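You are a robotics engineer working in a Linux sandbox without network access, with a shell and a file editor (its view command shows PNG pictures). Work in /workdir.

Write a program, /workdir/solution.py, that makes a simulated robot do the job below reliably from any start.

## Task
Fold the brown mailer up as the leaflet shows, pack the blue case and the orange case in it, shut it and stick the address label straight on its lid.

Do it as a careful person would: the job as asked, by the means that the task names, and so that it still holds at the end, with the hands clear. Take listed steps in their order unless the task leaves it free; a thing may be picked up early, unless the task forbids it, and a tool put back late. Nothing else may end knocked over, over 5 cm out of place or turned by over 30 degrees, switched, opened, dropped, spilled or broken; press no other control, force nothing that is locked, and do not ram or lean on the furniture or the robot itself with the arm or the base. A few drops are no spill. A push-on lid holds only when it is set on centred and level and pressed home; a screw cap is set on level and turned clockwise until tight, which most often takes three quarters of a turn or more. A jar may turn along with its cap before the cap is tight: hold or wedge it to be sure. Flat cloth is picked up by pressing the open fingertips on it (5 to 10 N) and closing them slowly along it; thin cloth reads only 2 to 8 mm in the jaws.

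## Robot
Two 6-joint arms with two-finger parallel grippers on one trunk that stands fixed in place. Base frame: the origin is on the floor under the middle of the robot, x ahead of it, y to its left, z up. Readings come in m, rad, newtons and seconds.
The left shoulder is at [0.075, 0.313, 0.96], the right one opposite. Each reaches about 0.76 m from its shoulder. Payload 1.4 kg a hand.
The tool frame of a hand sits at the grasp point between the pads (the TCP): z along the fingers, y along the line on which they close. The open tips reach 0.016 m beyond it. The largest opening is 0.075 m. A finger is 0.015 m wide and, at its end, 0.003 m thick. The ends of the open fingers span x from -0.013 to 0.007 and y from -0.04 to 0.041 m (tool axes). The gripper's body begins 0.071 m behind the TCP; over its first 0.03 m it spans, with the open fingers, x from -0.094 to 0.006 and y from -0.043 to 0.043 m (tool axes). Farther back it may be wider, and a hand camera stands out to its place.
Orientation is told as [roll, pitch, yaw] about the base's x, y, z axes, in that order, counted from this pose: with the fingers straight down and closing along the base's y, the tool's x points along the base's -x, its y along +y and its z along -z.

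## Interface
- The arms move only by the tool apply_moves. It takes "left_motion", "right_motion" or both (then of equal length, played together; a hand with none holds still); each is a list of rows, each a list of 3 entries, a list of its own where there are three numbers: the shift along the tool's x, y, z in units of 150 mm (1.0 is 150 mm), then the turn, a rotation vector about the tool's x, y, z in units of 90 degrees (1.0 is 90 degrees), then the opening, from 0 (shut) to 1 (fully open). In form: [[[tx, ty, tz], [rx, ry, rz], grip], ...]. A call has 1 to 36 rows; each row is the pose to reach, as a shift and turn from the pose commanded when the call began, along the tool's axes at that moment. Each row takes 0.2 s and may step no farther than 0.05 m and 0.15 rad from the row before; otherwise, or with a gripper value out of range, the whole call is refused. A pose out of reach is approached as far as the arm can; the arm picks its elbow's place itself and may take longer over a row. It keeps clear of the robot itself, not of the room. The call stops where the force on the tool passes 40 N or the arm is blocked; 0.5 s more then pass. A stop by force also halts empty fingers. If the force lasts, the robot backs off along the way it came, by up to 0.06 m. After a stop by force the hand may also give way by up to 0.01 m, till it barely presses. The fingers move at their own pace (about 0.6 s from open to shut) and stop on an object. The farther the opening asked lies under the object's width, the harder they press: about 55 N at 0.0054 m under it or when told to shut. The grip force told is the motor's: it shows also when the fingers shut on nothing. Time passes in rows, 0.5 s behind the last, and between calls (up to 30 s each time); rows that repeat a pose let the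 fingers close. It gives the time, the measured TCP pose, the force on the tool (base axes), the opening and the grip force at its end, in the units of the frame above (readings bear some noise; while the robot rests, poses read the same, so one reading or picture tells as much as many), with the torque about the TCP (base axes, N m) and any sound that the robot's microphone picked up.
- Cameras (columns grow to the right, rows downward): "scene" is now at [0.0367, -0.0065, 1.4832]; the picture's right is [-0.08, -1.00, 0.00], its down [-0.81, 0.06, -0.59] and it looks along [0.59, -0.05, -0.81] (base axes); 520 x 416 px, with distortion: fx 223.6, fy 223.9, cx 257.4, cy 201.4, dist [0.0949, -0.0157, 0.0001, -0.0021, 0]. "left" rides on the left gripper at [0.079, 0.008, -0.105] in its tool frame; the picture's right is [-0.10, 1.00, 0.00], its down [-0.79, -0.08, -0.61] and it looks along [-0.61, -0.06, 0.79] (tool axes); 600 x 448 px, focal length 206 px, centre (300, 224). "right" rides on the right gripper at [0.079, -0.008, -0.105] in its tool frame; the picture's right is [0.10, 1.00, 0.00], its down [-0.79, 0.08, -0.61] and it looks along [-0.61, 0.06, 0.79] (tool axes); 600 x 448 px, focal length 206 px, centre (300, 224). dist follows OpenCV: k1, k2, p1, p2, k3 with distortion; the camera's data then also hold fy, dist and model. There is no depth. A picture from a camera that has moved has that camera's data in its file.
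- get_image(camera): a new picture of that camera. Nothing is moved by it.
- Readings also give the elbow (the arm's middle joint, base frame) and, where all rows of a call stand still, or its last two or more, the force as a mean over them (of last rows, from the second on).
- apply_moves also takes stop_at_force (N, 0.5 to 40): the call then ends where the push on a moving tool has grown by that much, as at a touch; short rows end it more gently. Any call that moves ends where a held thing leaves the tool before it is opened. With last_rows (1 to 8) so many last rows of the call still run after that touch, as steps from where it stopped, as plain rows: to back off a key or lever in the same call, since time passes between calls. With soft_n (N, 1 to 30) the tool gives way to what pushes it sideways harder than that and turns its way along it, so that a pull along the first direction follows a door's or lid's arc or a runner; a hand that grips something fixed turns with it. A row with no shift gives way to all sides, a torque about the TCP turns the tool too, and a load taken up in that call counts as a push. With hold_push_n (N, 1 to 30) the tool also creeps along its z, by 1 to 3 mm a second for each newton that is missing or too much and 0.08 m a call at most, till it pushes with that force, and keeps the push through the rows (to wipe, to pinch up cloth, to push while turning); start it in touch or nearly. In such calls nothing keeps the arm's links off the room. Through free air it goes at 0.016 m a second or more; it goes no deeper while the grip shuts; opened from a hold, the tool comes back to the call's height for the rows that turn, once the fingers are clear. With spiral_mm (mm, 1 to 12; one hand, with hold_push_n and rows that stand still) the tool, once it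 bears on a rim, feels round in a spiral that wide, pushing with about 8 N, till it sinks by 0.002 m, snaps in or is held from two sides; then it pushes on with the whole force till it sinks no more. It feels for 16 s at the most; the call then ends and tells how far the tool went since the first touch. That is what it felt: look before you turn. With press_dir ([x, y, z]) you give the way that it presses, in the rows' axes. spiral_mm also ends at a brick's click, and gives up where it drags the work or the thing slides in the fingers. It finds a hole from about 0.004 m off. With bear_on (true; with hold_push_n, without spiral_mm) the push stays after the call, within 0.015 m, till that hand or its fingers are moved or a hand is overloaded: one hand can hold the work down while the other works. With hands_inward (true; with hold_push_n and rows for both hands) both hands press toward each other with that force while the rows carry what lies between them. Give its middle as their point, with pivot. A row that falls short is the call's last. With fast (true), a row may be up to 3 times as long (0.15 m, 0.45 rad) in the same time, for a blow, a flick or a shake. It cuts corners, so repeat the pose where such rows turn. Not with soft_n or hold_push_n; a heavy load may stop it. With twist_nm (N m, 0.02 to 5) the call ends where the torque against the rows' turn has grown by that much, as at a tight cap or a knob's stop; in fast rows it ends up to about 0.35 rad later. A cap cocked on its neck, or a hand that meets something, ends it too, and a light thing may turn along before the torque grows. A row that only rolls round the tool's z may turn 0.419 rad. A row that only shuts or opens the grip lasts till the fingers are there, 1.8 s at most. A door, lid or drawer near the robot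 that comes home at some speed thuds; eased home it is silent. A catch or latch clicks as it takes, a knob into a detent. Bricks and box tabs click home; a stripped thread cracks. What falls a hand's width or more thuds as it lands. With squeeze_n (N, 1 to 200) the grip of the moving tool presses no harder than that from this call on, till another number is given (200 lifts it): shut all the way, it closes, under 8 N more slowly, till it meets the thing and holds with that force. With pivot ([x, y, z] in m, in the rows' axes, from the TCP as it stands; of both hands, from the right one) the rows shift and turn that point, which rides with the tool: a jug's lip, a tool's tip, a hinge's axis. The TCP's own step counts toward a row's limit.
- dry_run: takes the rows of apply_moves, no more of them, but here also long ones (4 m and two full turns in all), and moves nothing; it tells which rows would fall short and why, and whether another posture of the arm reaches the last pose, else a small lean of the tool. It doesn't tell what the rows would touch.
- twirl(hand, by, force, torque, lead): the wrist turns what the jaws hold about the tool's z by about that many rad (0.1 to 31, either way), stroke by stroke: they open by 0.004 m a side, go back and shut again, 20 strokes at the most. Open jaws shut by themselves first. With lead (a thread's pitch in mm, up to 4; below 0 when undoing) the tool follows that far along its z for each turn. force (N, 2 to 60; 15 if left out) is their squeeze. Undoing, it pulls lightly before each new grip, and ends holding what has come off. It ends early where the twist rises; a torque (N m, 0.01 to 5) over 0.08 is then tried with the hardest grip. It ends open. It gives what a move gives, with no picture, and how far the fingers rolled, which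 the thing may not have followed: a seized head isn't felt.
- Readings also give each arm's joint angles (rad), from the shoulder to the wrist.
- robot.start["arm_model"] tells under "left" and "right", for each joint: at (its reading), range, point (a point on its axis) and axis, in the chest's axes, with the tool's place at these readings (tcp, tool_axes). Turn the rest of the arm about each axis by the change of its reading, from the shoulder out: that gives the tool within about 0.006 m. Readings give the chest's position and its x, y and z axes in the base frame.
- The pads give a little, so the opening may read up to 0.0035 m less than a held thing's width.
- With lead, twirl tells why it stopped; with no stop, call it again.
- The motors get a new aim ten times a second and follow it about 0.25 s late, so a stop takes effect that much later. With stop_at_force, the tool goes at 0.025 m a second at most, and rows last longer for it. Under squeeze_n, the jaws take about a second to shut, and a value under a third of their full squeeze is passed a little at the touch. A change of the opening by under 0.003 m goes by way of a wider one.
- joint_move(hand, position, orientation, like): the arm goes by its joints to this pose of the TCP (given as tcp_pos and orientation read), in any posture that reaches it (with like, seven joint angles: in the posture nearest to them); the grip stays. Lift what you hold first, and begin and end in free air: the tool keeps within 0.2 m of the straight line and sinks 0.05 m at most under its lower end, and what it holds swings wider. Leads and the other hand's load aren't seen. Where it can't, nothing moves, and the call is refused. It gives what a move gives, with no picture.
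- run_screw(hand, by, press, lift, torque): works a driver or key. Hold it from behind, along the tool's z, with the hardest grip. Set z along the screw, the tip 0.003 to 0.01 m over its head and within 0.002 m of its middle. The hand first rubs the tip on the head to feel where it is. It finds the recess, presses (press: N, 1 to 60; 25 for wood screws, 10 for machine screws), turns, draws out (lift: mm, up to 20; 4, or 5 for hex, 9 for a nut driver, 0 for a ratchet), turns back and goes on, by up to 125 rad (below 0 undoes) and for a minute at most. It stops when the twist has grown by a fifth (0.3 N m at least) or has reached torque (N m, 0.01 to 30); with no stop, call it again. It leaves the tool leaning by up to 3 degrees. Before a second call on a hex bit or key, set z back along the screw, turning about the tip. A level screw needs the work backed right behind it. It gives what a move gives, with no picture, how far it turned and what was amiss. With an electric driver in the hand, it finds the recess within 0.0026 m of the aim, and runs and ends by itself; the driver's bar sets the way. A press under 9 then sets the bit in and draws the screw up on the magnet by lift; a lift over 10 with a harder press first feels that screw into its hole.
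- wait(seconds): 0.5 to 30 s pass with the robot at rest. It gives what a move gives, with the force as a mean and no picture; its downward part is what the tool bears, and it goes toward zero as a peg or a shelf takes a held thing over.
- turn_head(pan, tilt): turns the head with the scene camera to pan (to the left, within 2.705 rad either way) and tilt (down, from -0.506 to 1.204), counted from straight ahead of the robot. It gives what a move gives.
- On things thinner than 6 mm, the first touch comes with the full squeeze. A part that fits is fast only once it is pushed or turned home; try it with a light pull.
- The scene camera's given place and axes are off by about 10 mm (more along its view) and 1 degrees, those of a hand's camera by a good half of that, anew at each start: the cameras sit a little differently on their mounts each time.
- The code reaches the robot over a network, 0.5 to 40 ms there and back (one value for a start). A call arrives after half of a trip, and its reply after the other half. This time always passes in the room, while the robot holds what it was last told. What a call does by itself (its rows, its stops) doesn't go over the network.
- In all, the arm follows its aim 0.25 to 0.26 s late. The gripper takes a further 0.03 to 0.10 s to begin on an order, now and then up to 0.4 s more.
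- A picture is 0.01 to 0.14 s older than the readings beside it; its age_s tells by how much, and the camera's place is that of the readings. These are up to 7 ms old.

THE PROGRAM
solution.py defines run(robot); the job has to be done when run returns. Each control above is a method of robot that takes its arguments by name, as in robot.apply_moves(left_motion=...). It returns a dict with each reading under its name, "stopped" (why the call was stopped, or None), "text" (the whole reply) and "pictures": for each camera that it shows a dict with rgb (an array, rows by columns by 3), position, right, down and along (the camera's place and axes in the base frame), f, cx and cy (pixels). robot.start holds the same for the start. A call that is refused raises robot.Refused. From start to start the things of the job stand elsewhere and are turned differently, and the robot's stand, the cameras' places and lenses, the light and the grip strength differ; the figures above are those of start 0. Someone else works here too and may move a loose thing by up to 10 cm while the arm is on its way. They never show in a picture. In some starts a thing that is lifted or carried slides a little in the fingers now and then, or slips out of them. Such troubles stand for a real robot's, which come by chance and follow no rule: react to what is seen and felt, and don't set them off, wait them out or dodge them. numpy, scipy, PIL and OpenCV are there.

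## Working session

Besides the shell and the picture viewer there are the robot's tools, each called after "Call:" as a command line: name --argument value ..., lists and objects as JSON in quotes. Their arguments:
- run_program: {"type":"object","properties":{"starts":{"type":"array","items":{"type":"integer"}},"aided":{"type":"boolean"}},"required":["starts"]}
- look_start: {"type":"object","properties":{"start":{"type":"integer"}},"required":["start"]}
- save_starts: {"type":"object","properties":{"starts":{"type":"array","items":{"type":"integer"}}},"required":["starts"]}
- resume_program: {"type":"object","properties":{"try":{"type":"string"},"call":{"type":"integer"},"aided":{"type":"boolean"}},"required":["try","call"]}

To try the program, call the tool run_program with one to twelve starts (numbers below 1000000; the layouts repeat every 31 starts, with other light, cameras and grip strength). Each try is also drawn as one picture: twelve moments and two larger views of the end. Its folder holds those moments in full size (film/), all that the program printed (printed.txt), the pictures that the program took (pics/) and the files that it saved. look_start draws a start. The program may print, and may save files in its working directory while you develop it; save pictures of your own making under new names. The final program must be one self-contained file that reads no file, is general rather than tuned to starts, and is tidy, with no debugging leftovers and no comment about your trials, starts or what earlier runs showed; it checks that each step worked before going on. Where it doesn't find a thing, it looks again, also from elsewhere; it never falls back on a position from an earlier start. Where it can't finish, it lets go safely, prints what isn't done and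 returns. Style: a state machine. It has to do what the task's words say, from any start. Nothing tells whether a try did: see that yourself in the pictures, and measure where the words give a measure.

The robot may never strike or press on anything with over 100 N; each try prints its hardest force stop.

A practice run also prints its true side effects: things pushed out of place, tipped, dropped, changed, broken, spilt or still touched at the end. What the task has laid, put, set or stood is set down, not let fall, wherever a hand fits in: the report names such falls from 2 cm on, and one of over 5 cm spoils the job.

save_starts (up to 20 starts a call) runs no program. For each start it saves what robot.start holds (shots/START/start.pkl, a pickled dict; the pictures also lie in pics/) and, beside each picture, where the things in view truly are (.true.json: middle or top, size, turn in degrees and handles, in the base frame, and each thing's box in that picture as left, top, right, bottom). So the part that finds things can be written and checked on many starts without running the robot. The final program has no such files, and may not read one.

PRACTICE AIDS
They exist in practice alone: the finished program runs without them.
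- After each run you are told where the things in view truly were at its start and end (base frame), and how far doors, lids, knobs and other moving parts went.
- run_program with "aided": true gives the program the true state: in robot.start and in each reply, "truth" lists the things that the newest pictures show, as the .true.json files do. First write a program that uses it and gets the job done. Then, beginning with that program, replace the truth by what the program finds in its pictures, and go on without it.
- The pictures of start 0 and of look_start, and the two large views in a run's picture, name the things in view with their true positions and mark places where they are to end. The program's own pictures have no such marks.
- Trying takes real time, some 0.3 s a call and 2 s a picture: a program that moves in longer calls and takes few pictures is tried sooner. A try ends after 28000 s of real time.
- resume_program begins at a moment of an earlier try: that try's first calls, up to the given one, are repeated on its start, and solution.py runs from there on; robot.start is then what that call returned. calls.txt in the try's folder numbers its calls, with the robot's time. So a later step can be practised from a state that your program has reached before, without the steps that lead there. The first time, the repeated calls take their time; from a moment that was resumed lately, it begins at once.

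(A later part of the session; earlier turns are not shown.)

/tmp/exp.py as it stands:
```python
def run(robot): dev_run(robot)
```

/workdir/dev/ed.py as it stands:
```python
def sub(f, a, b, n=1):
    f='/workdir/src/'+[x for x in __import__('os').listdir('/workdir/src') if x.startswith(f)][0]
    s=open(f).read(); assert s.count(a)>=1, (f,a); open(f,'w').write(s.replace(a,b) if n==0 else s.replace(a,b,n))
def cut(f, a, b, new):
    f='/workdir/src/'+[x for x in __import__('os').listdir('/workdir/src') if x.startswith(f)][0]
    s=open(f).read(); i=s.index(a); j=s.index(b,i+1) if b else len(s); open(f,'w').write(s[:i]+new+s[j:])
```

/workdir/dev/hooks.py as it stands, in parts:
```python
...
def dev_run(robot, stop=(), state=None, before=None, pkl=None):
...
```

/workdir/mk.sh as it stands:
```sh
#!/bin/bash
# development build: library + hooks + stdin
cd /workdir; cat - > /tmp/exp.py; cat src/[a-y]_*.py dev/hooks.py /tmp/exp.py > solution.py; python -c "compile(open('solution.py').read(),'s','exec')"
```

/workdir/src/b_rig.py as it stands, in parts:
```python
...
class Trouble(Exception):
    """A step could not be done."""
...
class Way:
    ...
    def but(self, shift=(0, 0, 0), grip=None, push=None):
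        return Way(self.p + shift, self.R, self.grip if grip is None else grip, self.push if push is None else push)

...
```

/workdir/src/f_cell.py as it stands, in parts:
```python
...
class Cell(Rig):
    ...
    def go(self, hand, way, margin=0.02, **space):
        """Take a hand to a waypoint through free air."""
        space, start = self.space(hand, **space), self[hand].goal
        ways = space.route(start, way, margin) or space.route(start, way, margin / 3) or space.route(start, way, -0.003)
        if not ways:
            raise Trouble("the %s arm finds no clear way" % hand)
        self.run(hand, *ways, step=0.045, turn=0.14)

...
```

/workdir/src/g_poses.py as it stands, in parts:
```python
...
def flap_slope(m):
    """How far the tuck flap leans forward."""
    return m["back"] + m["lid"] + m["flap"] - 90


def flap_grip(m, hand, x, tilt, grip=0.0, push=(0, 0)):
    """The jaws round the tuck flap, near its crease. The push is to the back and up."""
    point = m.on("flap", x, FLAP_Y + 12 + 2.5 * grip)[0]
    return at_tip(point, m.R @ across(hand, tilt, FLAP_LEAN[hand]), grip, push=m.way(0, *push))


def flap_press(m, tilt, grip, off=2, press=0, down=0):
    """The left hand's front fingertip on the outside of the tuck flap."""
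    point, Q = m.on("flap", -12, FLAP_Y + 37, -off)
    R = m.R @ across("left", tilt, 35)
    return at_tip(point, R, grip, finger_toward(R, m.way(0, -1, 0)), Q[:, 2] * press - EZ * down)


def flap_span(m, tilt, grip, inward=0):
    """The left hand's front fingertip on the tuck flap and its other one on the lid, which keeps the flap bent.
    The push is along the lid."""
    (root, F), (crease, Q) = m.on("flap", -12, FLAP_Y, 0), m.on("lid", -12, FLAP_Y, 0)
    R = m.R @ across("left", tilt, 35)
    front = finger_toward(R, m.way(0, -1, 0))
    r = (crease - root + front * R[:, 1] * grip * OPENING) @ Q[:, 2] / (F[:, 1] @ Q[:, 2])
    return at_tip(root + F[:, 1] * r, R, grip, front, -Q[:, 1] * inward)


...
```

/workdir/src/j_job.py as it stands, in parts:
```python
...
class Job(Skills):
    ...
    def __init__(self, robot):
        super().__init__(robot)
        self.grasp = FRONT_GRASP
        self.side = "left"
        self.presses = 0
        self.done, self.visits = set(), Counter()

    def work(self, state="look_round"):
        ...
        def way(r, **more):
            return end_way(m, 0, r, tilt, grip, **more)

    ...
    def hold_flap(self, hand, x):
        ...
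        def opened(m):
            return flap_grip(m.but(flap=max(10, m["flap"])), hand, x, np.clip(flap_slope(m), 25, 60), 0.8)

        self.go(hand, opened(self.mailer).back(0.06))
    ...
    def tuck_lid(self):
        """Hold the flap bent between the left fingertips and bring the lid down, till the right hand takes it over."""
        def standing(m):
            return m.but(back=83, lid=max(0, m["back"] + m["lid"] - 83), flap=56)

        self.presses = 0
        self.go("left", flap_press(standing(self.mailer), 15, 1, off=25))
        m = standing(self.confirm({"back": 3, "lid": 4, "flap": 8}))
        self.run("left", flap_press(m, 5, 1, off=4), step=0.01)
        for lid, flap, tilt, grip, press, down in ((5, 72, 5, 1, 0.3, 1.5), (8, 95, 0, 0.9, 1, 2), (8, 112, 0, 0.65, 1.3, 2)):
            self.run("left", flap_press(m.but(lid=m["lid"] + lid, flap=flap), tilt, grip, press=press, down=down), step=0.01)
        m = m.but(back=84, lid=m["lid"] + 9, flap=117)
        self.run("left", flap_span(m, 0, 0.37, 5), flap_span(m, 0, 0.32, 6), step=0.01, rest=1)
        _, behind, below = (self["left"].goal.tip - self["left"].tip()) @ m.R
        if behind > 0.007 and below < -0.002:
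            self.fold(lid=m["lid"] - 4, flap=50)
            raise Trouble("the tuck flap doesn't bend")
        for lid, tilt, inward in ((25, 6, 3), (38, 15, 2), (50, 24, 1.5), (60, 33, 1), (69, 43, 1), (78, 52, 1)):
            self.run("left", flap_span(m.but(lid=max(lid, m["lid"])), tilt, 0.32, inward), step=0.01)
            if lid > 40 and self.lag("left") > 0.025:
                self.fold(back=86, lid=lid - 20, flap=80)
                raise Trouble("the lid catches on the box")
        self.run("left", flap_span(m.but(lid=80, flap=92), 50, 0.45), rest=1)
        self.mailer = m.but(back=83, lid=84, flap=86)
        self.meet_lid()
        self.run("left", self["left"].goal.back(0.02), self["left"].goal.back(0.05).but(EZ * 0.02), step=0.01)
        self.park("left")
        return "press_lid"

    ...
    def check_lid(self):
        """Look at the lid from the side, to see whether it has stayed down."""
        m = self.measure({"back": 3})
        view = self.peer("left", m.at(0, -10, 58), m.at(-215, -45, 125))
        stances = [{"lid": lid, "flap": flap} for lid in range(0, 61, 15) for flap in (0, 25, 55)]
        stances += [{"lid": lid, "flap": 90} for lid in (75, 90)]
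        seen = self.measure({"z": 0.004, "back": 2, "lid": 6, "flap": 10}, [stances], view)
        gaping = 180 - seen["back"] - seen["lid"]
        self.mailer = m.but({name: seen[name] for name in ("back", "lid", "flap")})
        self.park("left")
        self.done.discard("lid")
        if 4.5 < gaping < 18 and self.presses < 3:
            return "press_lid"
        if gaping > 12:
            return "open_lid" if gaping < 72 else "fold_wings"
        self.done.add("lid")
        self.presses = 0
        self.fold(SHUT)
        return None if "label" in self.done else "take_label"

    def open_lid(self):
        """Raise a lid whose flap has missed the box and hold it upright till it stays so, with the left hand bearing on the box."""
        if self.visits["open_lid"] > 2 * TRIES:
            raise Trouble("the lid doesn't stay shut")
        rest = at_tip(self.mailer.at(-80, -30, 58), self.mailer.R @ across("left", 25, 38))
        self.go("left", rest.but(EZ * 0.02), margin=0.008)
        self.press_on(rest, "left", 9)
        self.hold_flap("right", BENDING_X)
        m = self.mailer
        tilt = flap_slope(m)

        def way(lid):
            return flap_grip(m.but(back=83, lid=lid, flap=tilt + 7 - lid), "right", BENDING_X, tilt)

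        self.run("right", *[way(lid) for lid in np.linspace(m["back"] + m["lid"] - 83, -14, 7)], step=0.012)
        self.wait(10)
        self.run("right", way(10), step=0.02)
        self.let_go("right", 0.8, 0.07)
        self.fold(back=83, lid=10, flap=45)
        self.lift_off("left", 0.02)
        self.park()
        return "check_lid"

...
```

```bash
cd /workdir; for s in 35 46 51; do echo "== $s"; awk '/STATE tuck_lid/{c++} c>=1' runs/112_start$s/log.txt | grep -E "\.press_lid|\.lift_off|STATE|\.ease" | cut -c1-110 | sed 's/ at <.*//' | head -24; done; grep -A14 "STATE crease_back" runs/112_start51/log.txt | cut -c1-140
```

```text
== 35
 658 STATE tuck_lid #368
 692 STATE press_lid #387
 694   .press_lid r(45 -15 56) lag(-0 3 -0) g0.0 flap 88 lid 91 | m 6 -3 -0 1d
 695   .press_lid r(46 -29 56) lag(1 -2 -0) g0.0  | m 8 -10 -0 -3d
 706   .ease r(46 -25 59) lag(1 2 3) g0.0  | m 8 -10 -0 -3d
 708   .lift_off r(46 -26 110) lag(1 1 3) g0.0 flap 97 lid 70 | m 8 -10 -0 -3d
 712 STATE check_lid #393
 722 STATE open_lid #397
 740 STATE review_box #404
 754 STATE check_lid #409
 762 STATE open_lid #413
 780 STATE review_box #420
 793 STATE check_lid #425
 804 STATE open_lid #429
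 835   .ease r(-7 42 163) lag(-1 2 5) g2.2  | m 6 -1 -0 -1d
 838   .ease l(-77 -33 61) lag(3 -2 3) g0.2  | m 6 -1 -0 -1d
 839   .lift_off l(-78 -33 77) lag(2 -2 -1) g0.2  | m 6 -1 -0 -1d
 848 STATE check_lid #445
 859 STATE fold_wings #449
 859 STATE bend_flap #450
 878   .ease r(-6 58 157) lag(0 0 -1) g2.2  | m 6 -3 1 -0d
 886 STATE tuck_lid #465
 917 STATE press_lid #483
 918   .press_lid r(59 -34 29) lag(14 -15 -28) g0.0  | m -105 -32 -0 14d
== 46
 667 STATE tuck_lid #387
 698 STATE press_lid #405
 699   .press_lid r(48 -20 54) lag(3 -1 -3) g0.0 flap 88 lid 91 | m -3 4 -0 1d
 700   .press_lid r(47 -28 55) lag(2 -1 -2) g0.0  | m -2 -0 -0 -1d
 712   .ease r(48 -25 57) lag(3 2 0) g0.0  | m -2 -0 -0 -1d
 713   .lift_off r(47 -27 101) lag(2 0 -6) g0.0 flap 97 lid 72 | m -2 -0 -0 -1d
 717 STATE check_lid #411
 727 STATE press_lid #415
 735   .press_lid r(51 -30 54) lag(6 -11 -3) g0.2 flap 88 lid 91 | m -4 2 -0 0d
 736   .press_lid r(49 -34 54) lag(4 -7 -2) g0.2  | m -4 2 -0 0d
 748   .ease r(48 -30 57) lag(3 -3 1) g0.2  | m -4 2 -0 0d
 749   .lift_off r(47 -28 103) lag(2 -1 -3) g0.2 flap 97 lid 74 | m -4 2 -0 0d
 753 STATE check_lid #423
 763 STATE press_lid #427
 771   .press_lid r(52 -31 54) lag(7 -12 -3) g0.3 flap 88 lid 91 | m -4 1 -0 0d
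 772   .press_lid r(50 -34 54) lag(5 -7 -2) g0.3  | m -4 1 -0 0d
 784   .ease r(48 -28 60) lag(3 -2 3) g0.3  | m -4 1 -0 0d
 784   .lift_off r(48 -28 102) lag(3 -1 -5) g0.3 flap 97 lid 74 | m -4 1 -0 0d
 789 STATE check_lid #435
 799 STATE open_lid #439
 816 STATE review_box #446
 830 STATE check_lid #451
 838 STATE take_label #455
 853 STATE stick_label #462
== 51
 706 STATE tuck_lid #389
 739 STATE press_lid #407
 740   .press_lid r(46 -17 56) lag(1 2 -1) g0.0 flap 88 lid 91 | m 3 -1 -0 0d
 742   .press_lid r(45 -28 56) lag(0 -1 -0) g0.0  | m 5 -5 -0 -2d
 753   .ease r(46 -23 62) lag(1 4 5) g0.0 lid 88 | m 5 -5 -0 -2d
 754   .lift_off r(46 -25 106) lag(1 2 -1) g0.0 flap 97 lid 72 | m 5 -5 -0 -2d
 759 STATE check_lid #413
 766 STATE open_lid #417
 788 STATE review_box #428
 802 STATE check_lid #433
 814 STATE open_lid #437
 847   .ease r(-7 43 165) lag(-1 2 7) g2.4  | m 2 -1 -0 -0d
 850   .ease l(-79 -32 61) lag(2 -1 3) g0.0  | m 2 -1 -0 -0d
 851   .lift_off l(-79 -32 81) lag(3 -1 3) g0.0  | m 2 -1 -0 -0d
 860 STATE check_lid #454
 871 STATE fold_wings #458
 871 STATE bend_flap #459
 890   .ease r(-6 58 159) lag(-0 0 1) g2.5  | m 3 -3 -0 1d
 898 STATE tuck_lid #473
 929 STATE press_lid #491
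 930   .press_lid r(46 -22 56) lag(1 -3 -1) g0.2 flap 82 lid 96 | m 3 -2 -0 0d
 932   .press_lid r(45 -29 56) lag(-0 -3 -0) g0.2 back 91 flap 88 lid 92 | m 3 -2 -0 0d
 943   .ease r(46 -26 59) lag(1 1 2) g0.2  | m 3 -2 -0 0d
 944   .lift_off r(46 -27 108) lag(1 -1 1) g0.2 flap 97 lid 74 | m 3 -2 -0 0d
 305 STATE crease_back #159 at <x 369 y 32 yaw -45 plate 82 front 3 lid 0> back 74 front 6 lbe -5 lo 5 cpu 32
 310   .hold_front r(-41 44 127) lag(3 -0 1) g2.3 back 70 front 10 lid 6 | m -19 38 9 t76
 311   .hold_front r(43 46 120) lag(-1 0 1) g2.3 back 74 lid 1 | m 2 12 -7 t75
 312   .hold_front r(43 60 121) lag(-1 0 3) g2.3 back 81 | m 2 16 2 t82
 313   .hold_front r(43 91 119) lag(-1 5 6) g2.3 back 97 | m 1 27 1 t98
 314   .hold_front r(40 116 105) lag(-4 8 2) g2.3 back 117 front 1 | m -2 24 -3 t118
 316   .hold_front r(42 129 86) lag(-2 1 -3) g2.3 back 134 front -4 | m 1 11 -7 t135
 317   .hold_front r(41 141 77) lag(-3 -2 5) g2.3 back 137 front 0 lid 6 | m 1 7 -1 t143
 318   .hold_front r(41 150 69) lag(-3 -2 10) g2.3 back 139 lid 12 | m 2 5 6 t151
 341   .hold_front r(44 72 126) lag(1 3 1) g2.3 back 97 lid 1 | m 5 -31 30 t99
 345   .hold_front r(108 138 100) lag(1 -1 1) g2.3 back 73 | m 55 61 -16 65d t51
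 345 STATE stand_front #170 at <x 387 y 25 yaw -85 plate 48 front 2 z 10> back 73 lbe -5 cpu 33
 349   .hold_front r(40 -46 22) lag(-4 4 2) g2.3 front 86 | m -1 -13 -47 0d
 349   fit n193/0.91 m 3 -2 -0 -0d back 74(74) lid 0(0) front 87(86)
 349 grasp [43.2 20.9 34. ]
```

```bash
cd /workdir; awk '/STATE check_lid/{c++} c>=1' runs/112_start51/log.txt | sed 's/ at <.*//' | cut -c1-150 | head -64; echo ======; awk '/STATE open_lid/{c++} /STATE stick_label/{exit} c>=1' runs/112_start46/log.txt | sed 's/ at <.*//' | cut -c1-150 | head -30
```

```text
 759 STATE check_lid #413
 759   fit n373/0.88 m 2 -2 -0 -0d back 92(91)
 759 peer room 30
 762   fit n216/0.93 m 1 -0 -1 -0d z 1() back 92(91) lid 70(72) flap 90(97)
 766 STATE open_lid #417
 772   .press_on l(-82 -32 58) lag(-2 -2 0) g0.0  | m 2 -2 -0 -0d
 772 press 9 [-1.5  0.2 10.8]
 779   fit n164/0.87 m 1 -2 -0 0d back 92(91) lid 70(72) flap 90(97)
 780   .hold_flap r(-6 -47 73) lag(0 1 -1) g60.6  | m 1 -2 -0 0d
 782   .shut r(-9 -19 139) lag(-3 -1 -1) g12.5 back 90 flap 81 lid 45 | m 1 -1 -0 0d
 783   .shut r(-8 -18 140) lag(-2 1 0) g0.0  | m 1 -1 -0 0d
 784   .shut r(-9 -18 140) lag(-3 1 0) g0.0  | m 1 -1 -0 0d
 785   .shut r(-8 -18 140) lag(-2 1 0) g0.0  | m 1 -1 -0 0d
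 787   .shut r(-8 -18 140) lag(-2 1 0) g0.0  | m 1 -1 -0 0d
 788   .shut r(-8 -18 141) lag(-2 1 1) g0.0  | m 1 -1 -0 0d
 788 TROUBLE Trouble('the right hand missed the tuck flap') [('open_lid', 2448), ('hold_flap', 2328)] back 90 flap 81 front 82 lbe 89 lfe 90 li 96 lo 
 788 STATE review_box #428
 790   .withdraw l(-118 -53 102) lag(2 -0 1) g0.0  | m 1 -1 -0 0d
 796   .withdraw r(33 -56 162) lag(-0 -1 -1) g0.0  | m 1 -1 -0 0d
 802   fit n376/0.91 m 2 -3 -0 -0d back 91(90) lid 42(45) flap 24(81)
 802 STATE check_lid #433
 802   fit n373/0.89 m 2 -2 -0 -0d back 91(90)
 802 peer room 30
 808   fit n127/0.76 m -0 1 -3 0d z 3() back 89(90) lid 45(45) flap 66(81)
 814 STATE open_lid #437
 821   .press_on l(-81 -33 58) lag(-1 -3 -0) g0.0  | m 3 -2 -0 -0d
 821 press 9 [-3.8  1.6 13.6]
 827   fit n91/0.72 m 2 -2 -0 -0d back 90(90) lid 45(45) flap 66(81)
 828   .hold_flap r(-3 -33 119) lag(3 -1 -0) g59.8  | m 2 -2 -0 -0d
 830   .shut r(-6 -6 146) lag(0 -1 -2) g18.4 back 87 flap 67 lid 24 | m 2 -2 -0 -0d
 832   .shut r(-6 -0 159) lag(0 5 11) g2.4 back 82 flap 40 lid 30 | m 2 -2 -0 -0d
 835   .open_lid r(-5 80 153) lag(1 0 2) g2.4 flap 88 lid -19 | m 2 -2 1 -0d
 846   .open_lid r(-7 43 165) lag(-1 3 7) g2.4 flap 67 lid 3 | m 2 -1 -0 -0d
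 847   .ease r(-7 43 165) lag(-1 2 7) g2.4  | m 2 -1 -0 -0d
 848   .let_go r(-7 42 162) lag(-1 1 4) g60.6  | m 2 -1 -0 -0d
 849   .let_go r(39 -4 183) lag(-3 -1 0) g60.6  | m 2 -1 -0 -0d
 850   .ease l(-79 -32 61) lag(2 -1 3) g0.0  | m 2 -1 -0 -0d
 851   .lift_off l(-79 -32 81) lag(3 -1 3) g0.0  | m 2 -1 -0 -0d
 860 STATE check_lid #454
 860   fit n465/0.86 m 2 -2 -0 1d back 78(82)
 860 peer room 30
 866   fit n258/0.89 m 0 3 -2 0d z 2() back 77(82) lid 9(3) flap 64(66)
 871 STATE fold_wings #458
 871   fit n443/0.86 m 1 -2 -0 0d back 79(82) lid 9(3) flap 64(66) lw 98(97) rw 95(92)
 871 STATE bend_flap #459
 877   fit n304/0.88 m 2 -2 -0 1d back 78(82) lid 10(3) flap 64(66)
 879   .hold_flap r(-6 51 157) lag(0 -0 -0) g60.7  | m 2 -2 -0 1d
 881   .shut r(-7 55 158) lag(-1 0 1) g2.4  | m 2 -2 -0 1d
 882   .hold_flap r(-7 54 157) lag(-1 -0 -0) g2.5  | m 2 -2 -0 1d
 883   .bend_flap r(-5 90 144) lag(1 -0 -1) g2.5 flap 99 lid -19 | m 2 -2 -0 1d
 884   .bend_flap r(-6 93 139) lag(-0 0 -1) g2.5 flap 116 | m 3 -2 -0 1d
 890   .bend_flap r(-6 58 159) lag(0 0 1) g2.5 flap 63 lid 1 | m 3 -3 -0 1d
 890   .ease r(-6 58 159) lag(-0 0 1) g2.5  | m 3 -3 -0 1d
 892   .let_go r(-6 58 160) lag(-0 0 2) g60.3  | m 3 -3 -0 1d
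 893   .let_go r(41 19 186) lag(-2 3 -1) g60.3  | m 3 -3 -0 1d
 898   fit n439/0.84 m 2 -2 -0 0d back 83(82) lid -1(1) flap 56(63)
 898 STATE tuck_lid #473
 902   fit n417/0.85 m 2 -2 -0 0d back 84(82) lid -2(1) flap 56(63)
 903   .tuck_lid l(-12 80 184) lag(-0 -1 1) g74.8  | m 2 -2 -0 0d
 904   .tuck_lid l(-13 59 165) lag(-1 -4 -6) g74.8 flap 79 lid 9 | m 2 -2 -0 0d
 906   .tuck_lid l(-15 45 142) lag(-3 -6 -9) g67.0 flap 101 lid 16 | m 2 -2 -0 0d
 907   .tuck_lid l(-14 39 135) lag(-2 -4 -6) g49.2 flap 116 lid 13 | m 2 -2 -0 0d
 908   .tuck_lid l(-17 34 127) lag(-5 -6 -14) g24.3 flap 135 lid 18 | m 2 -2 -0 0d
 909   .tuck_lid l(-15 22 125) lag(-3 3 -7) g24.2 lid 27 | m 2 -2 -0 0d
======
 799 STATE open_lid #439
 806   .press_on l(-80 -33 58) lag(-0 -3 -0) g0.1  | m -3 2 -0 0d
 806 press 9 [-3.3  1.  13.8]
 812   fit n171/0.85 m -5 2 -0 1d back 92(91) lid 73(74) flap 92(97)
 814   .hold_flap r(-5 -52 60) lag(1 -4 -7) g60.9  | m -5 2 -0 1d
 815   .shut r(-5 -25 132) lag(1 -3 -6) g11.8 flap 80 lid 54 | m -5 2 -0 1d
 816   .shut r(-5 -25 132) lag(1 -3 -6) g0.0  | m -5 2 -0 1d
 816 TROUBLE Trouble('the right hand missed the tuck flap') [('open_lid', 2448), ('hold_flap', 2328)] back 91 flap 80 front 82 lbe 89 lfe 90 li 96 lo 
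 816 STATE review_box #446
 818   .withdraw l(-119 -54 101) lag(-1 0 -0) g0.1  | m -5 2 -0 1d
 824   .withdraw r(36 -64 150) lag(-0 -3 -5) g0.0  | m -5 2 -0 1d
 830   fit n399/0.90 m -4 2 -0 1d back 92(90) lid 41(54) flap 22(80)
 830 STATE check_lid #451
 830   fit n398/0.90 m -5 2 -0 1d back 91(90)
 830 peer room 30
 834   fit n153/0.67 m -2 7 -2 1d z 2() back 93(90) lid 76(54) flap 90(80)
 838 STATE take_label #455
 838 label filled 0.29 0.87 <x 562 y -227 z 75 yaw -102> n58/1.00 sd 0.9 0.6 1.5
 838 label hold (0, 1) 25 room 20
 844 label <x 562 y -227 z 75 yaw -102> <x 562 y -226 z 75 yaw -102> n55/1.00 sd 1.5 0.8 1.7
 844 belief-truth  brow -1 -5 -0.8 addr -3 -5 -0.6
 846   .take_label r(293 15 75) lag(2 -1 -1) g37.1  | m -5 2 -0 1d
 848   .shut r(293 17 81) lag(2 -0 1) g10.2  | m -5 2 -0 1d
 849   .shut r(292 17 81) lag(1 -0 1) g0.5  | m -5 2 -0 1d
 853   .take_label r(297 28 150) lag(0 -1 -0) g0.5  | m -5 2 -0 1d
```

```bash
cd /workdir; awk '/STATE open_lid/{c++} /STATE press_lid #483/{exit} c>=1' runs/112_start35/log.txt | sed 's/ at <.*//' | grep -vE "press_on|  press 9|peer room" | cut -c1-140 | head -90
```

```text
 722 STATE open_lid #397
 729 press 9 [-0.7  0.8 11.6]
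 736   fit n168/0.86 m 4 -2 -0 -0d back 92(91) lid 70(70) flap 88(97)
 737   .hold_flap r(-5 -48 74) lag(1 -0 -0) g60.1  | m 4 -2 -0 -0d
 739   .shut r(-7 -19 143) lag(-1 1 4) g11.4 flap 82 lid 45 | m 3 -1 -0 -0d
 740   .shut r(-7 -18 143) lag(-1 2 4) g0.0  | m 4 -2 -0 -0d
 740 TROUBLE Trouble('the right hand missed the tuck flap') [('open_lid', 2448), ('hold_flap', 2328)] back 91 flap 82 front 82 lbe 89 lfe 90
 740 STATE review_box #404
 742   .withdraw l(-117 -61 98) lag(1 -4 -2) g0.1  | m 4 -2 -0 -0d
 748   .withdraw r(34 -57 165) lag(-1 -1 0) g0.0  | m 4 -2 -0 -0d
 754   fit n403/0.90 m 4 -2 -0 -0d back 92(91) lid 53(45) flap 23(82)
 754 STATE check_lid #409
 754   fit n397/0.89 m 4 -2 -0 -0d back 92(91)
 758   fit n98/0.69 m 4 5 -2 1d z 2() back 90(91) lid 45(45) flap 64(82)
 762 STATE open_lid #413
 769 press 9 [-1.9  0.1 12.1]
 775   fit n113/0.71 m 2 -1 -0 0d back 91(91) lid 45(45) flap 64(82)
 777   .hold_flap r(-3 -36 113) lag(3 -2 -4) g60.4 flap 100 | m 2 -1 -0 0d
 778   .shut r(-7 -7 147) lag(-1 1 1) g4.9 flap 82 | m 2 -1 -0 0d
 780   .shut r(-7 -7 148) lag(-1 2 2) g0.0  | m 2 -1 -0 0d
 780 TROUBLE Trouble('the right hand missed the tuck flap') [('open_lid', 2448), ('hold_flap', 2328)] back 91 flap 82 front 82 lbe 89 lfe 90
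 780 STATE review_box #420
 782   .withdraw l(-119 -59 96) lag(1 -3 -4) g0.0  | m 2 -1 -0 0d
 786   .go l(-379 -74 242) lag(-1 3 -2) g74.8 back 85 | m 2 -1 -0 0d
 787   .withdraw r(35 -44 170) lag(0 -0 0) g0.0  | m 2 -1 -0 0d
 793   fit n469/0.91 m 4 -2 -0 -0d back 86(85) lid 38(45) flap 30(82)
 793 STATE check_lid #425
 793   fit n457/0.89 m 4 -2 -0 -0d back 86(85)
 799   fit n79/0.63 m 3 -1 -3 -0d z 2() back 86(85) lid 45(45) flap 79(82)
 804 STATE open_lid #429
 811 press 9 [-2.3  1.1 12.4]
 817   fit n90/0.68 m 6 -2 -0 -1d back 86(85) lid 45(45) flap 79(82)
 819   .hold_flap r(-4 -22 122) lag(2 -1 0) g60.5  | m 6 -2 -0 -1d
 820   .shut r(-6 14 160) lag(0 4 8) g2.2 flap 47 lid 22 | m 6 -2 -0 -1d
 822   .open_lid r(-6 80 153) lag(-0 -0 1) g2.2 back 82 flap 86 lid -18 | m 6 -1 1 -1d
 834   .open_lid r(-7 43 163) lag(-1 2 5) g2.2 flap 64 lid 5 | m 6 -1 -0 -1d
 835   .ease r(-7 42 163) lag(-1 2 5) g2.2  | m 6 -1 -0 -1d
 836   .let_go r(-6 41 160) lag(0 0 2) g59.8  | m 6 -1 -0 -1d
 837   .let_go r(43 -2 185) lag(0 1 2) g59.8  | m 6 -1 -0 -1d
 838   .ease l(-77 -33 61) lag(3 -2 3) g0.2  | m 6 -1 -0 -1d
 839   .lift_off l(-78 -33 77) lag(2 -2 -1) g0.2  | m 6 -1 -0 -1d
 848 STATE check_lid #445
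 848   fit n497/0.87 m 5 -2 -0 -0d back 79(82)
 854   fit n222/0.87 m 1 4 -3 -1d z 3() back 77(82) lid 10(5) flap 63(66)
 859 STATE fold_wings #449
 859   fit n477/0.85 m 4 -2 -0 -0d back 79(82) lid 10(5) flap 64(66) lw 99(97) rw 98(97)
 859 STATE bend_flap #450
 865   fit n320/0.83 m 5 -2 -0 -0d back 78(82) lid 11(5) flap 64(66)
 867   .hold_flap r(-6 49 157) lag(0 -1 -0) g59.8  | m 5 -2 -0 -0d
 868   .shut r(-6 53 156) lag(-0 -1 -1) g24.3  | m 5 -2 -0 -0d
 869   .shut r(-5 55 157) lag(1 1 -0) g2.2  | m 5 -2 1 -0d
 870   .hold_flap r(-5 53 155) lag(1 -0 -2) g2.2  | m 5 -2 -0 -0d
 871   .bend_flap r(-5 89 144) lag(1 -1 -1) g2.2 flap 98 lid -18 | m 5 -2 -0 1d
 872   .bend_flap r(-6 92 140) lag(0 -0 0) g2.2 flap 115 | m 6 -2 -0 1d
 878   .bend_flap r(-7 58 157) lag(-1 -0 -1) g2.2 flap 62 lid 2 | m 6 -3 1 -0d
 878   .ease r(-6 58 157) lag(0 0 -1) g2.2  | m 6 -3 1 -0d
 880   .let_go r(-6 58 157) lag(0 0 -1) g60.2 flap 65 | m 6 -3 -0 -0d
 881   .let_go r(42 18 187) lag(-0 2 -0) g60.2  | m 6 -3 -0 -0d
 886   fit n469/0.86 m 5 -1 -0 -0d back 83(82) lid -0(2) flap 56(65)
 886 STATE tuck_lid #465
 890   fit n450/0.88 m 4 -2 -0 -0d back 83(82) lid 0(2) flap 57(65)
 891   .tuck_lid l(-11 81 179) lag(1 -0 -4) g74.9  | m 4 -2 -0 -0d
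 892   .tuck_lid l(-13 59 163) lag(-1 -4 -8) g74.9 flap 81 lid 9 | m 4 -2 -0 -0d
 893   .tuck_lid l(-15 43 139) lag(-3 -8 -12) g67.9 flap 101 lid 18 | m 4 -2 -0 -0d
 895   .tuck_lid l(-17 35 127) lag(-5 -8 -14) g49.1 flap 107 lid 7 | m 4 -2 -0 -0d
 896   .tuck_lid l(-17 38 125) lag(-5 -2 -16) g46.6 flap 113 lid 2 | m 4 -6 -0 -0d
 897   .tuck_lid l(-17 26 124) lag(-5 8 -8) g46.8 lid 11 | m 4 -7 1 -0d
 898   .tuck_lid l(-17 12 120) lag(-5 9 -2) g46.9 lid 20 | m 3 -11 1 -0d
 899   .tuck_lid l(-17 2 113) lag(-5 11 4) g46.9 lid 29 | m 3 -11 1 1d
 900   .tuck_lid l(-15 -6 106) lag(-3 11 9) g46.9 lid 38 | m 4 -11 -0 1d
 901   .tuck_lid l(-15 -14 96) lag(-3 9 11) g46.8 lid 48 | m 4 -11 -0 1d
 902   .tuck_lid l(-13 -19 85) lag(-1 7 13) g46.8 lid 58 | m 5 -10 1 1d
 903   .tuck_lid l(-12 -24 83) lag(-0 11 16) g46.9 back 84 | m 6 -10 -0 1d
 908   .go r(52 -5 103) lag(7 6 4) g0.0 flap 110 | m 4 -10 -0 2d
 910   .meet_lid r(41 6 91) lag(-4 23 16) g0.0  | m 4 -10 -0 2d
 912   .tuck_lid l(-43 -70 108) lag(-2 -4 -6) g46.4 flap 125 lid 30 | m -23 -72 1 -0d t1
 917   .go l(-376 -76 242) lag(2 5 -2) g74.7 back 90 flap 68 lid 9 | m -105 -32 -0 14d
```

```bash
cd /workdir; cp -r src src_bak_0015; cat > /tmp/e.py <<'E'
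exec(open('/workdir/dev/ed.py').read())
sub('g', '''def flap_span(m, tilt, grip, inward=0):
    """The left hand's front fingertip on the tuck flap and its other one on the lid, which keeps the flap bent.
    The push is along the lid."""''', '''def flap_span(m, tilt, grip, inward=0, onward=0):
    """The left hand's front fingertip on the tuck flap and its other one on the lid, which keeps the flap bent.
    The push is toward the lid's crease and round it."""''')
sub('g', "R, grip, front, -Q[:, 1] * inward)", "R, grip, front, Q[:, 2] * onward - Q[:, 1] * inward)")
sub('j', '''        self.presses = 0
        self.go("left", flap_press(standing''', '''        self.presses = 0
        firm = 1.0 if self.visits["tuck_lid"] == 1 else 0.65  # creases go limp as they are worked
        self.go("left", flap_press(standing''')
sub('j', "tilt, grip, press=press, down=down), step=0.01)", "tilt, grip, press=press * firm, down=down * firm), step=0.01)")
sub('j', '''        self.run("left", flap_span(m, 0, 0.37, 5), flap_span(m, 0, 0.32, 6), step=0.01, rest=1)
''', '''        self.run("left", *[flap_span(m, 0, grip, force * firm) for grip, force in ((0.52, 3), (0.42, 3), (0.37, 3.3), (0.32, 3.6))], rest=1)
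''')
sub('j', "if behind > 0.007 and below < -0.002:", '''if behind > 0.007 and below < -0.002 or self["left"].gap > 0.032:''')
sub('j', '''((25, 6, 3), (38, 15, 2), (50, 24, 1.5), (60, 33, 1), (69, 43, 1), (78, 52, 1)):
            self.run("left", flap_span(m.but(lid=max(lid, m["lid"])), tilt, 0.32, inward), step=0.01)''',
'''((25, 6, 2.5), (38, 15, 2), (50, 24, 1.5), (60, 33, 1.5), (69, 43, 1.5), (78, 52, 1)):
            self.run("left", flap_span(m.but(lid=max(lid, m["lid"])), tilt, 0.32, inward * firm, 0.9 * firm), step=0.01)''')
sub('j', "for flap in (0, 25, 55)]", "for flap in (0, 25, 55, 85)]")
sub('j', '''            raise Trouble("the lid doesn't stay shut")
''', '''            raise Trouble("the lid doesn't stay shut")
        self.presses = 0
''')
sub('j', '''            return flap_grip(m.but(flap=max(10, m["flap"])), hand, x, np.clip(flap_slope(m), 25, 60), 0.8)
''', '''            way = flap_grip(m.but(flap=max(10, m["flap"])), hand, x, np.clip(flap_slope(m), 25, 60), 0.8)
            hanging = np.clip(flap_slope(m) / 30 - 3, 0, 1)
            return way.but(m.way(0, -0.005, -0.008) * hanging, 0.8 + 0.15 * hanging)
''')
E
python /tmp/e.py; sed -i 's/hanging = np.clip(flap_slope/droop = np.clip(flap_slope/; s/-0.008) \* hanging, 0.8 + 0.15 \* hanging)/-0.008) * droop, 0.8 + 0.15 * droop)/' src/j_job.py
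./mk.sh <<'E'
def run(robot): dev_run(robot, stop=['take_label','open_lid'])
E
grep -h -B1 -A0 "STATE take_label" runs/112_*/log.txt | grep fit | cut -c1-100; grep -h "STATE tuck_lid" runs/107_start31/log.txt runs/107_start37/log.txt | cut -c1-40
```

```text
 763   fit n225/0.85 m 3 2 1 -0d z -1() back 87(86) lid 92(96) flap 90(82)
 689   fit n208/0.81 m -4 -1 -1 0d z 1() back 89(88) lid 90(94) flap 90(85)
 746   fit n205/0.81 m -7 3 4 1d z -4() back 87(86) lid 92(96) flap 90(83)
 715   fit n193/0.79 m 0 6 -3 1d z 3() back 89(88) lid 90(95) flap 90(84)
 834   fit n210/0.89 m 2 7 0 0d z -0() back 89(91) lid 90(91) flap 90(88)
 834   fit n153/0.67 m -2 7 -2 1d z 2() back 93(90) lid 76(54) flap 90(80)
 731   fit n243/0.91 m -8 4 -3 1d z 2() back 86(87) lid 93(96) flap 90(83)
 700   fit n242/0.85 m -4 -2 -1 -0d z 1() back 86(86) lid 93(96) flap 90(83)
 724   fit n228/0.83 m -3 1 1 -0d z -1() back 86(86) lid 93(96) flap 90(82)
 852   fit n229/0.87 m 3 3 -0 -0d z -0() back 90(91) lid 89(91) flap 90(88)
 699 STATE tuck_lid #400 at <x 466 y 66 
 755 STATE tuck_lid #417 at <x 466 y 99 
```

Call:
resume_program --try "112_start35" --call 368 --aided true

```text
start 35: the program ran to its end; ended at 794 s after 52 calls; force stops 0; side effects: none; picture: runs/113_start35/film.png
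truly, at the start (base frame, m): brown mailer middle [0.353, 0.104, 0.741], turned -111.0 degrees; blue case middle [0.313, 0.351, 0.748], turned -69.0 degrees; brown mailer inside top [0.356, 0.102, 0.743], turned -111.0 degrees; orange case middle [0.542, 0.278, 0.748], turned -74.0 degrees; address label middle [0.406, -0.263, 0.815], turned -56.0 degrees; brown mailer right front ear middle [0.246, 0.036, 0.741], turned to -0.0 degrees (shut 90.0, open 0.0); brown mailer right wall top middle [0.302, -0.029, 0.741], turned to -0.0 degrees (shut 90.0, open 0.0); brown mailer right outer wall middle [0.313, 0.0, 0.741], turned to -0.0 degrees (shut 90.0, open 0.0); brown mailer right inner wall middle [0.291, -0.057, 0.741], turned to -0.0 degrees (shut 90.0, open 0.0); brown mailer right back ear middle [0.387, -0.018, 0.741], turned to 0.0 degrees (shut 90.0, open 0.0); brown mailer front wall middle [0.281, 0.131, 0.741], turned to 0.0 degrees (shut 90.0, open 0.0); brown mailer back wall middle [0.425, 0.076, 0.741], turned to -0.0 degrees (shut 90.0, open 0.0); brown mailer left front ear middle [0.318, 0.225, 0.741], turned to -0.0 degrees (shut 90.0, open 0.0); brown mailer right lid wing middle [0.462, -0.037, 0.741], turned to 0.0 degrees (shut 90.0, open 0.0); brown mailer left inner wall middle [0.414, 0.264, 0.741], turned to -0.0 degrees (shut 90.0, open 0.0); brown mailer left wall top middle [0.403, 0.236, 0.741], turned to -0.0 degrees (shut 90.0, open 0.0)
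truly, at the end (base frame, m): brown mailer middle [0.45, 0.069, 0.741], turned -76.0 degrees; orange case middle [0.461, 0.04, 0.751], turned -73.0 degrees; address label middle [0.406, -0.263, 0.815], turned -56.0 degrees; yellow lead middle [0.313, 0.562, 0.743]; green lead middle [0.397, 0.562, 0.743]; label feeder middle [0.446, -0.237, 0.777], turned -56.0 degrees; green knurled adaptor middle [0.46, -0.625, 0.767], turned -90.0 degrees; brown mailer left wall top middle [0.431, 0.146, 0.797], turned to 80.7 degrees (shut 90.0, open 0.0); yellow plug middle [0.29, 0.688, 0.747], turned 5.0 degrees; yellow plug middle [0.336, 0.688, 0.747], turned 1.0 degrees; brown mailer left lid wing middle [0.43, 0.135, 0.791], turned to 96.7 degrees (shut 90.0, open 0.0); brown mailer left front ear middle [0.4, 0.139, 0.77], turned to 89.8 degrees (shut 90.0, open 0.0); green plug middle [0.374, 0.688, 0.747], turned 177.0 degrees; brown mailer left outer wall middle [0.43, 0.15, 0.769], turned to 89.6 degrees (shut 90.0, open 0.0); green plug middle [0.42, 0.688, 0.747], turned 1.0 degrees; brown mailer lid middle [0.452, 0.069, 0.81], turned to 72.0 degrees (shut 90.0, open 0.0)
truly, parts that move: brown mailer right front ear turns from 90 (shut) to 0 (open) degrees: -0 at the start, -0 to 157.2 on the way, 89.8 at the end; brown mailer right wall top turns from 90 (shut) to 0 (open) degrees: -0 at the start, -0 to 86.2 on the way, 80.5 at the end; brown mailer right outer wall turns from 90 (shut) to 0 (open) degrees: -0 at the start, -1.6 to 91.2 on the way, 89.6 at the end; brown mailer right inner wall turns from 90 (shut) to 0 (open) degrees: -0 at the start, -0 to 111.2 on the way, 98.7 at the end; brown mailer right back ear turns from 90 (shut) to 0 (open) degrees: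 0 at the start, -4.8 to 156.1 on the way, 89.4 at the end; brown mailer front wall turns from 90 (shut) to 0 (open) degrees: 0 at the start, -3.2 to 87.5 on the way, 81.5 at the end; brown mailer back wall turns from 90 (shut) to 0 (open) degrees: -0 at the start, -0 to 139.8 on the way, 91.4 at the end; brown mailer left front ear turns from 90 (shut) to 0 (open) degrees: -0 at the start, -0.9 to 158.6 on the way, 89.8 at the end
```

```bash
cd /workdir; sed 's/ at <.*//' runs/113_start35/log.txt | cut -c1-130 | head -40
```

```text
 658 resumed /workdir/runs/112_start35/at_tuck_lid.pkl
 658 STATE tuck_lid #368
 662   .go l(-10 93 201) lag(2 -1 -4) g74.8 back 82 flap 59 lbe 89 rbe 89 rt 81 rw 99 | m 5 -2 -0 -0d
 662   fit n497/0.92 m 5 -2 -0 -0d back 83(82) lid -1(1) flap 48(59)
 664   .tuck_lid l(-11 81 179) lag(1 -0 -4) g74.8  | m 5 -2 -0 -0d
 665   .tuck_lid l(-12 64 167) lag(0 1 -4) g74.7 flap 75 lid 9 | m 5 -2 -0 -0d
 666   .tuck_lid l(-13 48 145) lag(-1 -3 -6) g67.7 back 85 flap 99 lid 12 | m 5 -2 -0 -0d
 668   .tuck_lid l(-12 42 138) lag(-0 -2 -2) g48.7 flap 115 | m 5 -2 -0 -0d
 669   .tuck_lid l(-14 38 133) lag(-2 -2 -8) g23.8 flap 132 lid 9 | m 5 -2 -0 -0d
 670   .tuck_lid l(-12 22 131) lag(0 3 -1) g23.8 back 90 lid 12 | m 5 -2 -0 -0d
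 671   .tuck_lid l(-11 11 127) lag(1 8 6) g23.4 back 91 front 82 lid 17 | m 5 -2 -0 -0d
 672   .tuck_lid l(-10 0 119) lag(2 9 10) g23.6 flap 136 lid 26 | m 5 -2 -0 -0d
 673   .tuck_lid l(-10 -10 108) lag(2 7 11) g23.6 lid 38 | m 5 -1 -0 -0d
 674   .tuck_lid l(-10 -19 91) lag(2 4 6) g23.7 lid 53 | m 5 -1 -0 -0d
 675   .tuck_lid l(-9 -23 79) lag(3 3 7) g24.0 lid 64 | m 5 -1 -0 -0d
 677   .tuck_lid l(-8 -31 76) lag(4 3 8) g33.2 flap 124 | m 4 -4 -0 1d
 682   .go r(46 -9 101) lag(1 2 2) g0.0 flap 119 lid 66 ri 99 | m 5 -3 -0 1d
 683   .meet_lid r(45 -17 76) lag(0 -1 1) g0.0 flap 111 lid 75 rfe 90 ro 90 | m 5 -3 -0 1d
 685   .tuck_lid l(-41 -68 110) lag(-1 -3 -4) g33.7 flap 96 | m 4 -4 -0 1d
 691 STATE press_lid #386
 692   .press_lid r(46 -19 56) lag(1 -0 -0) g0.0 flap 88 lid 91 | m 4 -4 -0 1d
 694   .press_lid r(46 -30 56) lag(1 -3 -1) g0.0  | m 5 -9 -0 -1d
 705   .ease r(46 -24 60) lag(1 2 4) g0.0  | m 5 -9 -0 -1d
 706   .lift_off r(46 -25 108) lag(1 2 2) g0.0 flap 97 lid 72 | m 5 -9 -0 -1d
 711 STATE check_lid #392
 711   fit n404/0.89 m 4 -2 -0 -0d back 92(91)
 711 peer room 30
 716   fit n192/0.92 m 1 1 -3 0d z 3() back 92(91) lid 72(72) flap 88(97)
 721 STATE press_lid #396
 727   .meet_lid r(46 -29 73) lag(1 -5 -6) g0.0 lid 79 | m 3 -2 -0 -0d
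 729   .press_lid r(48 -28 56) lag(3 -9 -1) g0.0 flap 88 lid 91 | m 3 -2 -0 -0d
 730   .press_lid r(47 -32 56) lag(2 -5 -1) g0.0  | m 3 -2 -0 -0d
 742   .ease r(46 -25 61) lag(1 2 4) g0.0  | m 3 -2 -0 -0d
 743   .lift_off r(46 -25 108) lag(1 1 2) g0.0 flap 97 lid 73 | m 4 -2 -0 -0d
 748 STATE check_lid #404
 748   fit n405/0.88 m 4 -1 -0 -0d back 92(91)
 748 peer room 30
 753   fit n190/0.91 m 1 0 -3 -0d z 3() back 92(91) lid 73(73) flap 86(97)
 758 STATE press_lid #408
 764   .meet_lid r(48 -29 71) lag(3 -5 -8) g0.1 lid 81 | m 4 -2 -0 -0d
```

```bash
cd /workdir; cat > /tmp/e.py <<'E'
exec(open('/workdir/dev/ed.py').read())
sub('j', "((0.52, 3), (0.42, 3), (0.37, 3.3), (0.32, 3.6))], rest=1)", "((0.52, 2.6), (0.44, 1.6), (0.36, 0.8))], rest=1)\n        self.run(\"left\", flap_span(m, 0, 0.36, 2.4 * firm))")
sub('j', '''((25, 6, 2.5), (38, 15, 2), (50, 24, 1.5), (60, 33, 1.5), (69, 43, 1.5), (78, 52, 1)):
            self.run("left", flap_span(m.but(lid=max(lid, m["lid"])), tilt, 0.32, inward * firm, 0.9 * firm), step=0.01)''',
'''((25, 6, 1.5), (38, 15, 1), (50, 24, 1), (60, 33, 1), (69, 43, 1), (78, 52, 0.5)):
            self.run("left", flap_span(m.but(lid=max(lid, m["lid"])), tilt, 0.36, inward * firm, 0.9 * firm), step=0.01)''')
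sub('j', "flap_span(m.but(lid=80, flap=92), 50, 0.45)", "flap_span(m.but(lid=80, flap=92), 50, 0.47)")
sub('j', '''self["left"].gap > 0.032''', '''self["left"].gap > 0.034''')
E
python /tmp/e.py; ./mk.sh <<'E'
def run(robot): dev_run(robot, stop=['check_lid'])
E
```

```text
(no output)
```

Call:
resume_program --try "112_start35" --call 368 --aided true

```text
start 35: the program ran to its end; ended at 711 s after 25 calls; force stops 0; side effects: none; picture: runs/114_start35/film.png
truly, at the start (base frame, m): brown mailer middle [0.353, 0.104, 0.741], turned -111.0 degrees; blue case middle [0.313, 0.351, 0.748], turned -69.0 degrees; brown mailer inside top [0.356, 0.102, 0.743], turned -111.0 degrees; orange case middle [0.542, 0.278, 0.748], turned -74.0 degrees; address label middle [0.406, -0.263, 0.815], turned -56.0 degrees; brown mailer right front ear middle [0.246, 0.036, 0.741], turned to -0.0 degrees (shut 90.0, open 0.0); brown mailer right wall top middle [0.302, -0.029, 0.741], turned to -0.0 degrees (shut 90.0, open 0.0); brown mailer right outer wall middle [0.313, 0.0, 0.741], turned to -0.0 degrees (shut 90.0, open 0.0); brown mailer right inner wall middle [0.291, -0.057, 0.741], turned to -0.0 degrees (shut 90.0, open 0.0); brown mailer right back ear middle [0.387, -0.018, 0.741], turned to 0.0 degrees (shut 90.0, open 0.0); brown mailer front wall middle [0.281, 0.131, 0.741], turned to 0.0 degrees (shut 90.0, open 0.0); brown mailer back wall middle [0.425, 0.076, 0.741], turned to -0.0 degrees (shut 90.0, open 0.0); brown mailer left front ear middle [0.318, 0.225, 0.741], turned to -0.0 degrees (shut 90.0, open 0.0); brown mailer right lid wing middle [0.462, -0.037, 0.741], turned to 0.0 degrees (shut 90.0, open 0.0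); brown mailer left inner wall middle [0.414, 0.264, 0.741], turned to -0.0 degrees (shut 90.0, open 0.0); brown mailer left wall top middle [0.403, 0.236, 0.741], turned to -0.0 degrees (shut 90.0, open 0.0)
truly, at the end (base frame, m): brown mailer middle [0.45, 0.07, 0.741], turned -77.0 degrees; blue case middle [0.442, 0.096, 0.751], turned -73.0 degrees; brown mailer inside top [0.454, 0.07, 0.743], turned -77.0 degrees; orange case middle [0.46, 0.041, 0.751], turned -74.0 degrees; address label middle [0.406, -0.263, 0.815], turned -56.0 degrees; yellow lead middle [0.313, 0.562, 0.743]; green lead middle [0.397, 0.562, 0.743]; label feeder middle [0.446, -0.237, 0.777], turned -56.0 degrees; green knurled adaptor middle [0.46, -0.625, 0.767], turned -90.0 degrees; brown mailer left wall top middle [0.432, 0.148, 0.797], turned to 80.7 degrees (shut 90.0, open 0.0); yellow plug middle [0.29, 0.688, 0.747], turned 5.0 degrees; yellow plug middle [0.336, 0.688, 0.747], turned 1.0 degrees; brown mailer left front ear middle [0.401, 0.14, 0.77], turned to 89.8 degrees (shut 90.0, open 0.0); brown mailer left outer wall middle [0.431, 0.151, 0.769], turned to 89.6 degrees (shut 90.0, open 0.0); brown mailer left lid wing middle [0.432, 0.137, 0.787], turned to 96.7 degrees (shut 90.0, open 0.0); green plug middle [0.374, 0.688, 0.747], turned 177.0 degrees
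truly, parts that move: brown mailer right front ear turns from 90 (shut) to 0 (open) degrees: -0 at the start, -0 to 89.8 on the way, 89.8 at the end; brown mailer right wall top turns from 90 (shut) to 0 (open) degrees: -0 at the start, -0 to 80.6 on the way, 80.5 at the end; brown mailer right outer wall turns from 90 (shut) to 0 (open) degrees: -0 at the start, -0 to 89.6 on the way, 89.6 at the end; brown mailer right inner wall turns from 90 (shut) to 0 (open) degrees: -0 at the start, -0 to 98.6 on the way, 98.6 at the end; brown mailer right back ear turns from 90 (shut) to 0 (open) degrees: 0 at the start, 0 to 89.4 on the way, 89.4 at the end; brown mailer front wall turns from 90 (shut) to 0 (open) degrees: 0 at the start, 0 to 81.6 on the way, 81.5 at the end; brown mailer back wall turns from 90 (shut) to 0 (open) degrees: -0 at the start, -0 to 91.4 on the way, 91.4 at the end; brown mailer left front ear turns from 90 (shut) to 0 (open) degrees: -0 at the start, -0 to 89.8 on the way, 89.8 at the end
```

```bash
cd /workdir; sed 's/ at <.*//' runs/114_start35/log.txt | cut -c1-130 | head -40
```

```text
 658 resumed /workdir/runs/113_start35/at_tuck_lid.pkl
 658 STATE tuck_lid #368
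 662   .go l(-9 93 202) lag(3 -0 -4) g74.8 back 82 flap 59 lbe 89 li 98 rbe 89 rt 81 rw 99 | m 5 -2 -0 -0d
 662   fit n485/0.89 m 5 -2 -0 -0d back 83(82) lid -1(1) flap 48(59)
 664   .tuck_lid l(-11 80 179) lag(1 -1 -4) g74.8  | m 5 -2 -0 -0d
 665   .tuck_lid l(-11 64 167) lag(1 1 -4) g74.7 flap 76 lid 9 | m 5 -1 -0 -0d
 666   .tuck_lid l(-12 48 145) lag(-0 -3 -7) g67.7 back 85 flap 100 lid 12 | m 5 -2 -0 -0d
 667   .tuck_lid l(-12 43 140) lag(0 -1 -1) g49.0 flap 114 | m 5 -2 -0 -0d
 669   .tuck_lid l(-12 37 137) lag(0 -2 -3) g27.3 flap 124 lid 8 | m 5 -2 -0 -0d
 670   .tuck_lid l(-13 37 135) lag(-1 -2 -4) g27.5  | m 5 -2 -0 -0d
 671   .tuck_lid l(-10 23 134) lag(2 5 4) g27.3 back 88 lid 12 | m 5 -2 -0 -0d
 672   .tuck_lid l(-9 11 128) lag(3 8 9) g27.7 back 91 flap 129 front 82 lid 16 | m 5 -2 -0 -0d
 673   .tuck_lid l(-7 -0 119) lag(5 8 12) g27.4 flap 132 lid 26 | m 5 -1 -0 -0d
 674   .tuck_lid l(-7 -10 107) lag(5 7 12) g27.4 lid 37 | m 5 -1 -0 -0d
 675   .tuck_lid l(-8 -17 90) lag(4 4 7) g27.5 flap 135 lid 52 | m 5 -1 -0 -0d
 676   .tuck_lid l(-6 -23 79) lag(6 1 8) g27.6 lid 62 | m 5 -1 -0 -0d
 677   .tuck_lid l(-7 -31 77) lag(5 4 10) g38.7 flap 120 | m 4 -3 -0 1d
 682   .go r(46 -9 99) lag(1 2 0) g0.0 flap 116 lid 67 rfe 90 ri 99 | m 4 -3 -0 1d
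 683   .meet_lid r(44 -17 76) lag(-1 -0 1) g0.0 flap 110 lid 75 ro 90 | m 4 -3 -0 1d
 685   .tuck_lid l(-42 -68 109) lag(-1 -2 -4) g34.8 flap 96 | m 3 -3 -0 1d
 691 STATE press_lid #387
 692   .press_lid r(45 -19 56) lag(-0 -0 -1) g0.0 flap 88 lid 91 | m 3 -3 -0 1d
 694   .press_lid r(45 -31 56) lag(0 -4 -1) g0.0  | m 4 -9 -0 -2d
 705   .ease r(45 -25 61) lag(0 2 5) g0.0 flap 90 lid 88 | m 4 -9 -0 -2d
 706   .lift_off r(46 -26 109) lag(1 1 2) g0.0 flap 96 lid 77 | m 4 -9 -0 -2d
 711 STATE check_lid #393
 711 HALT
```

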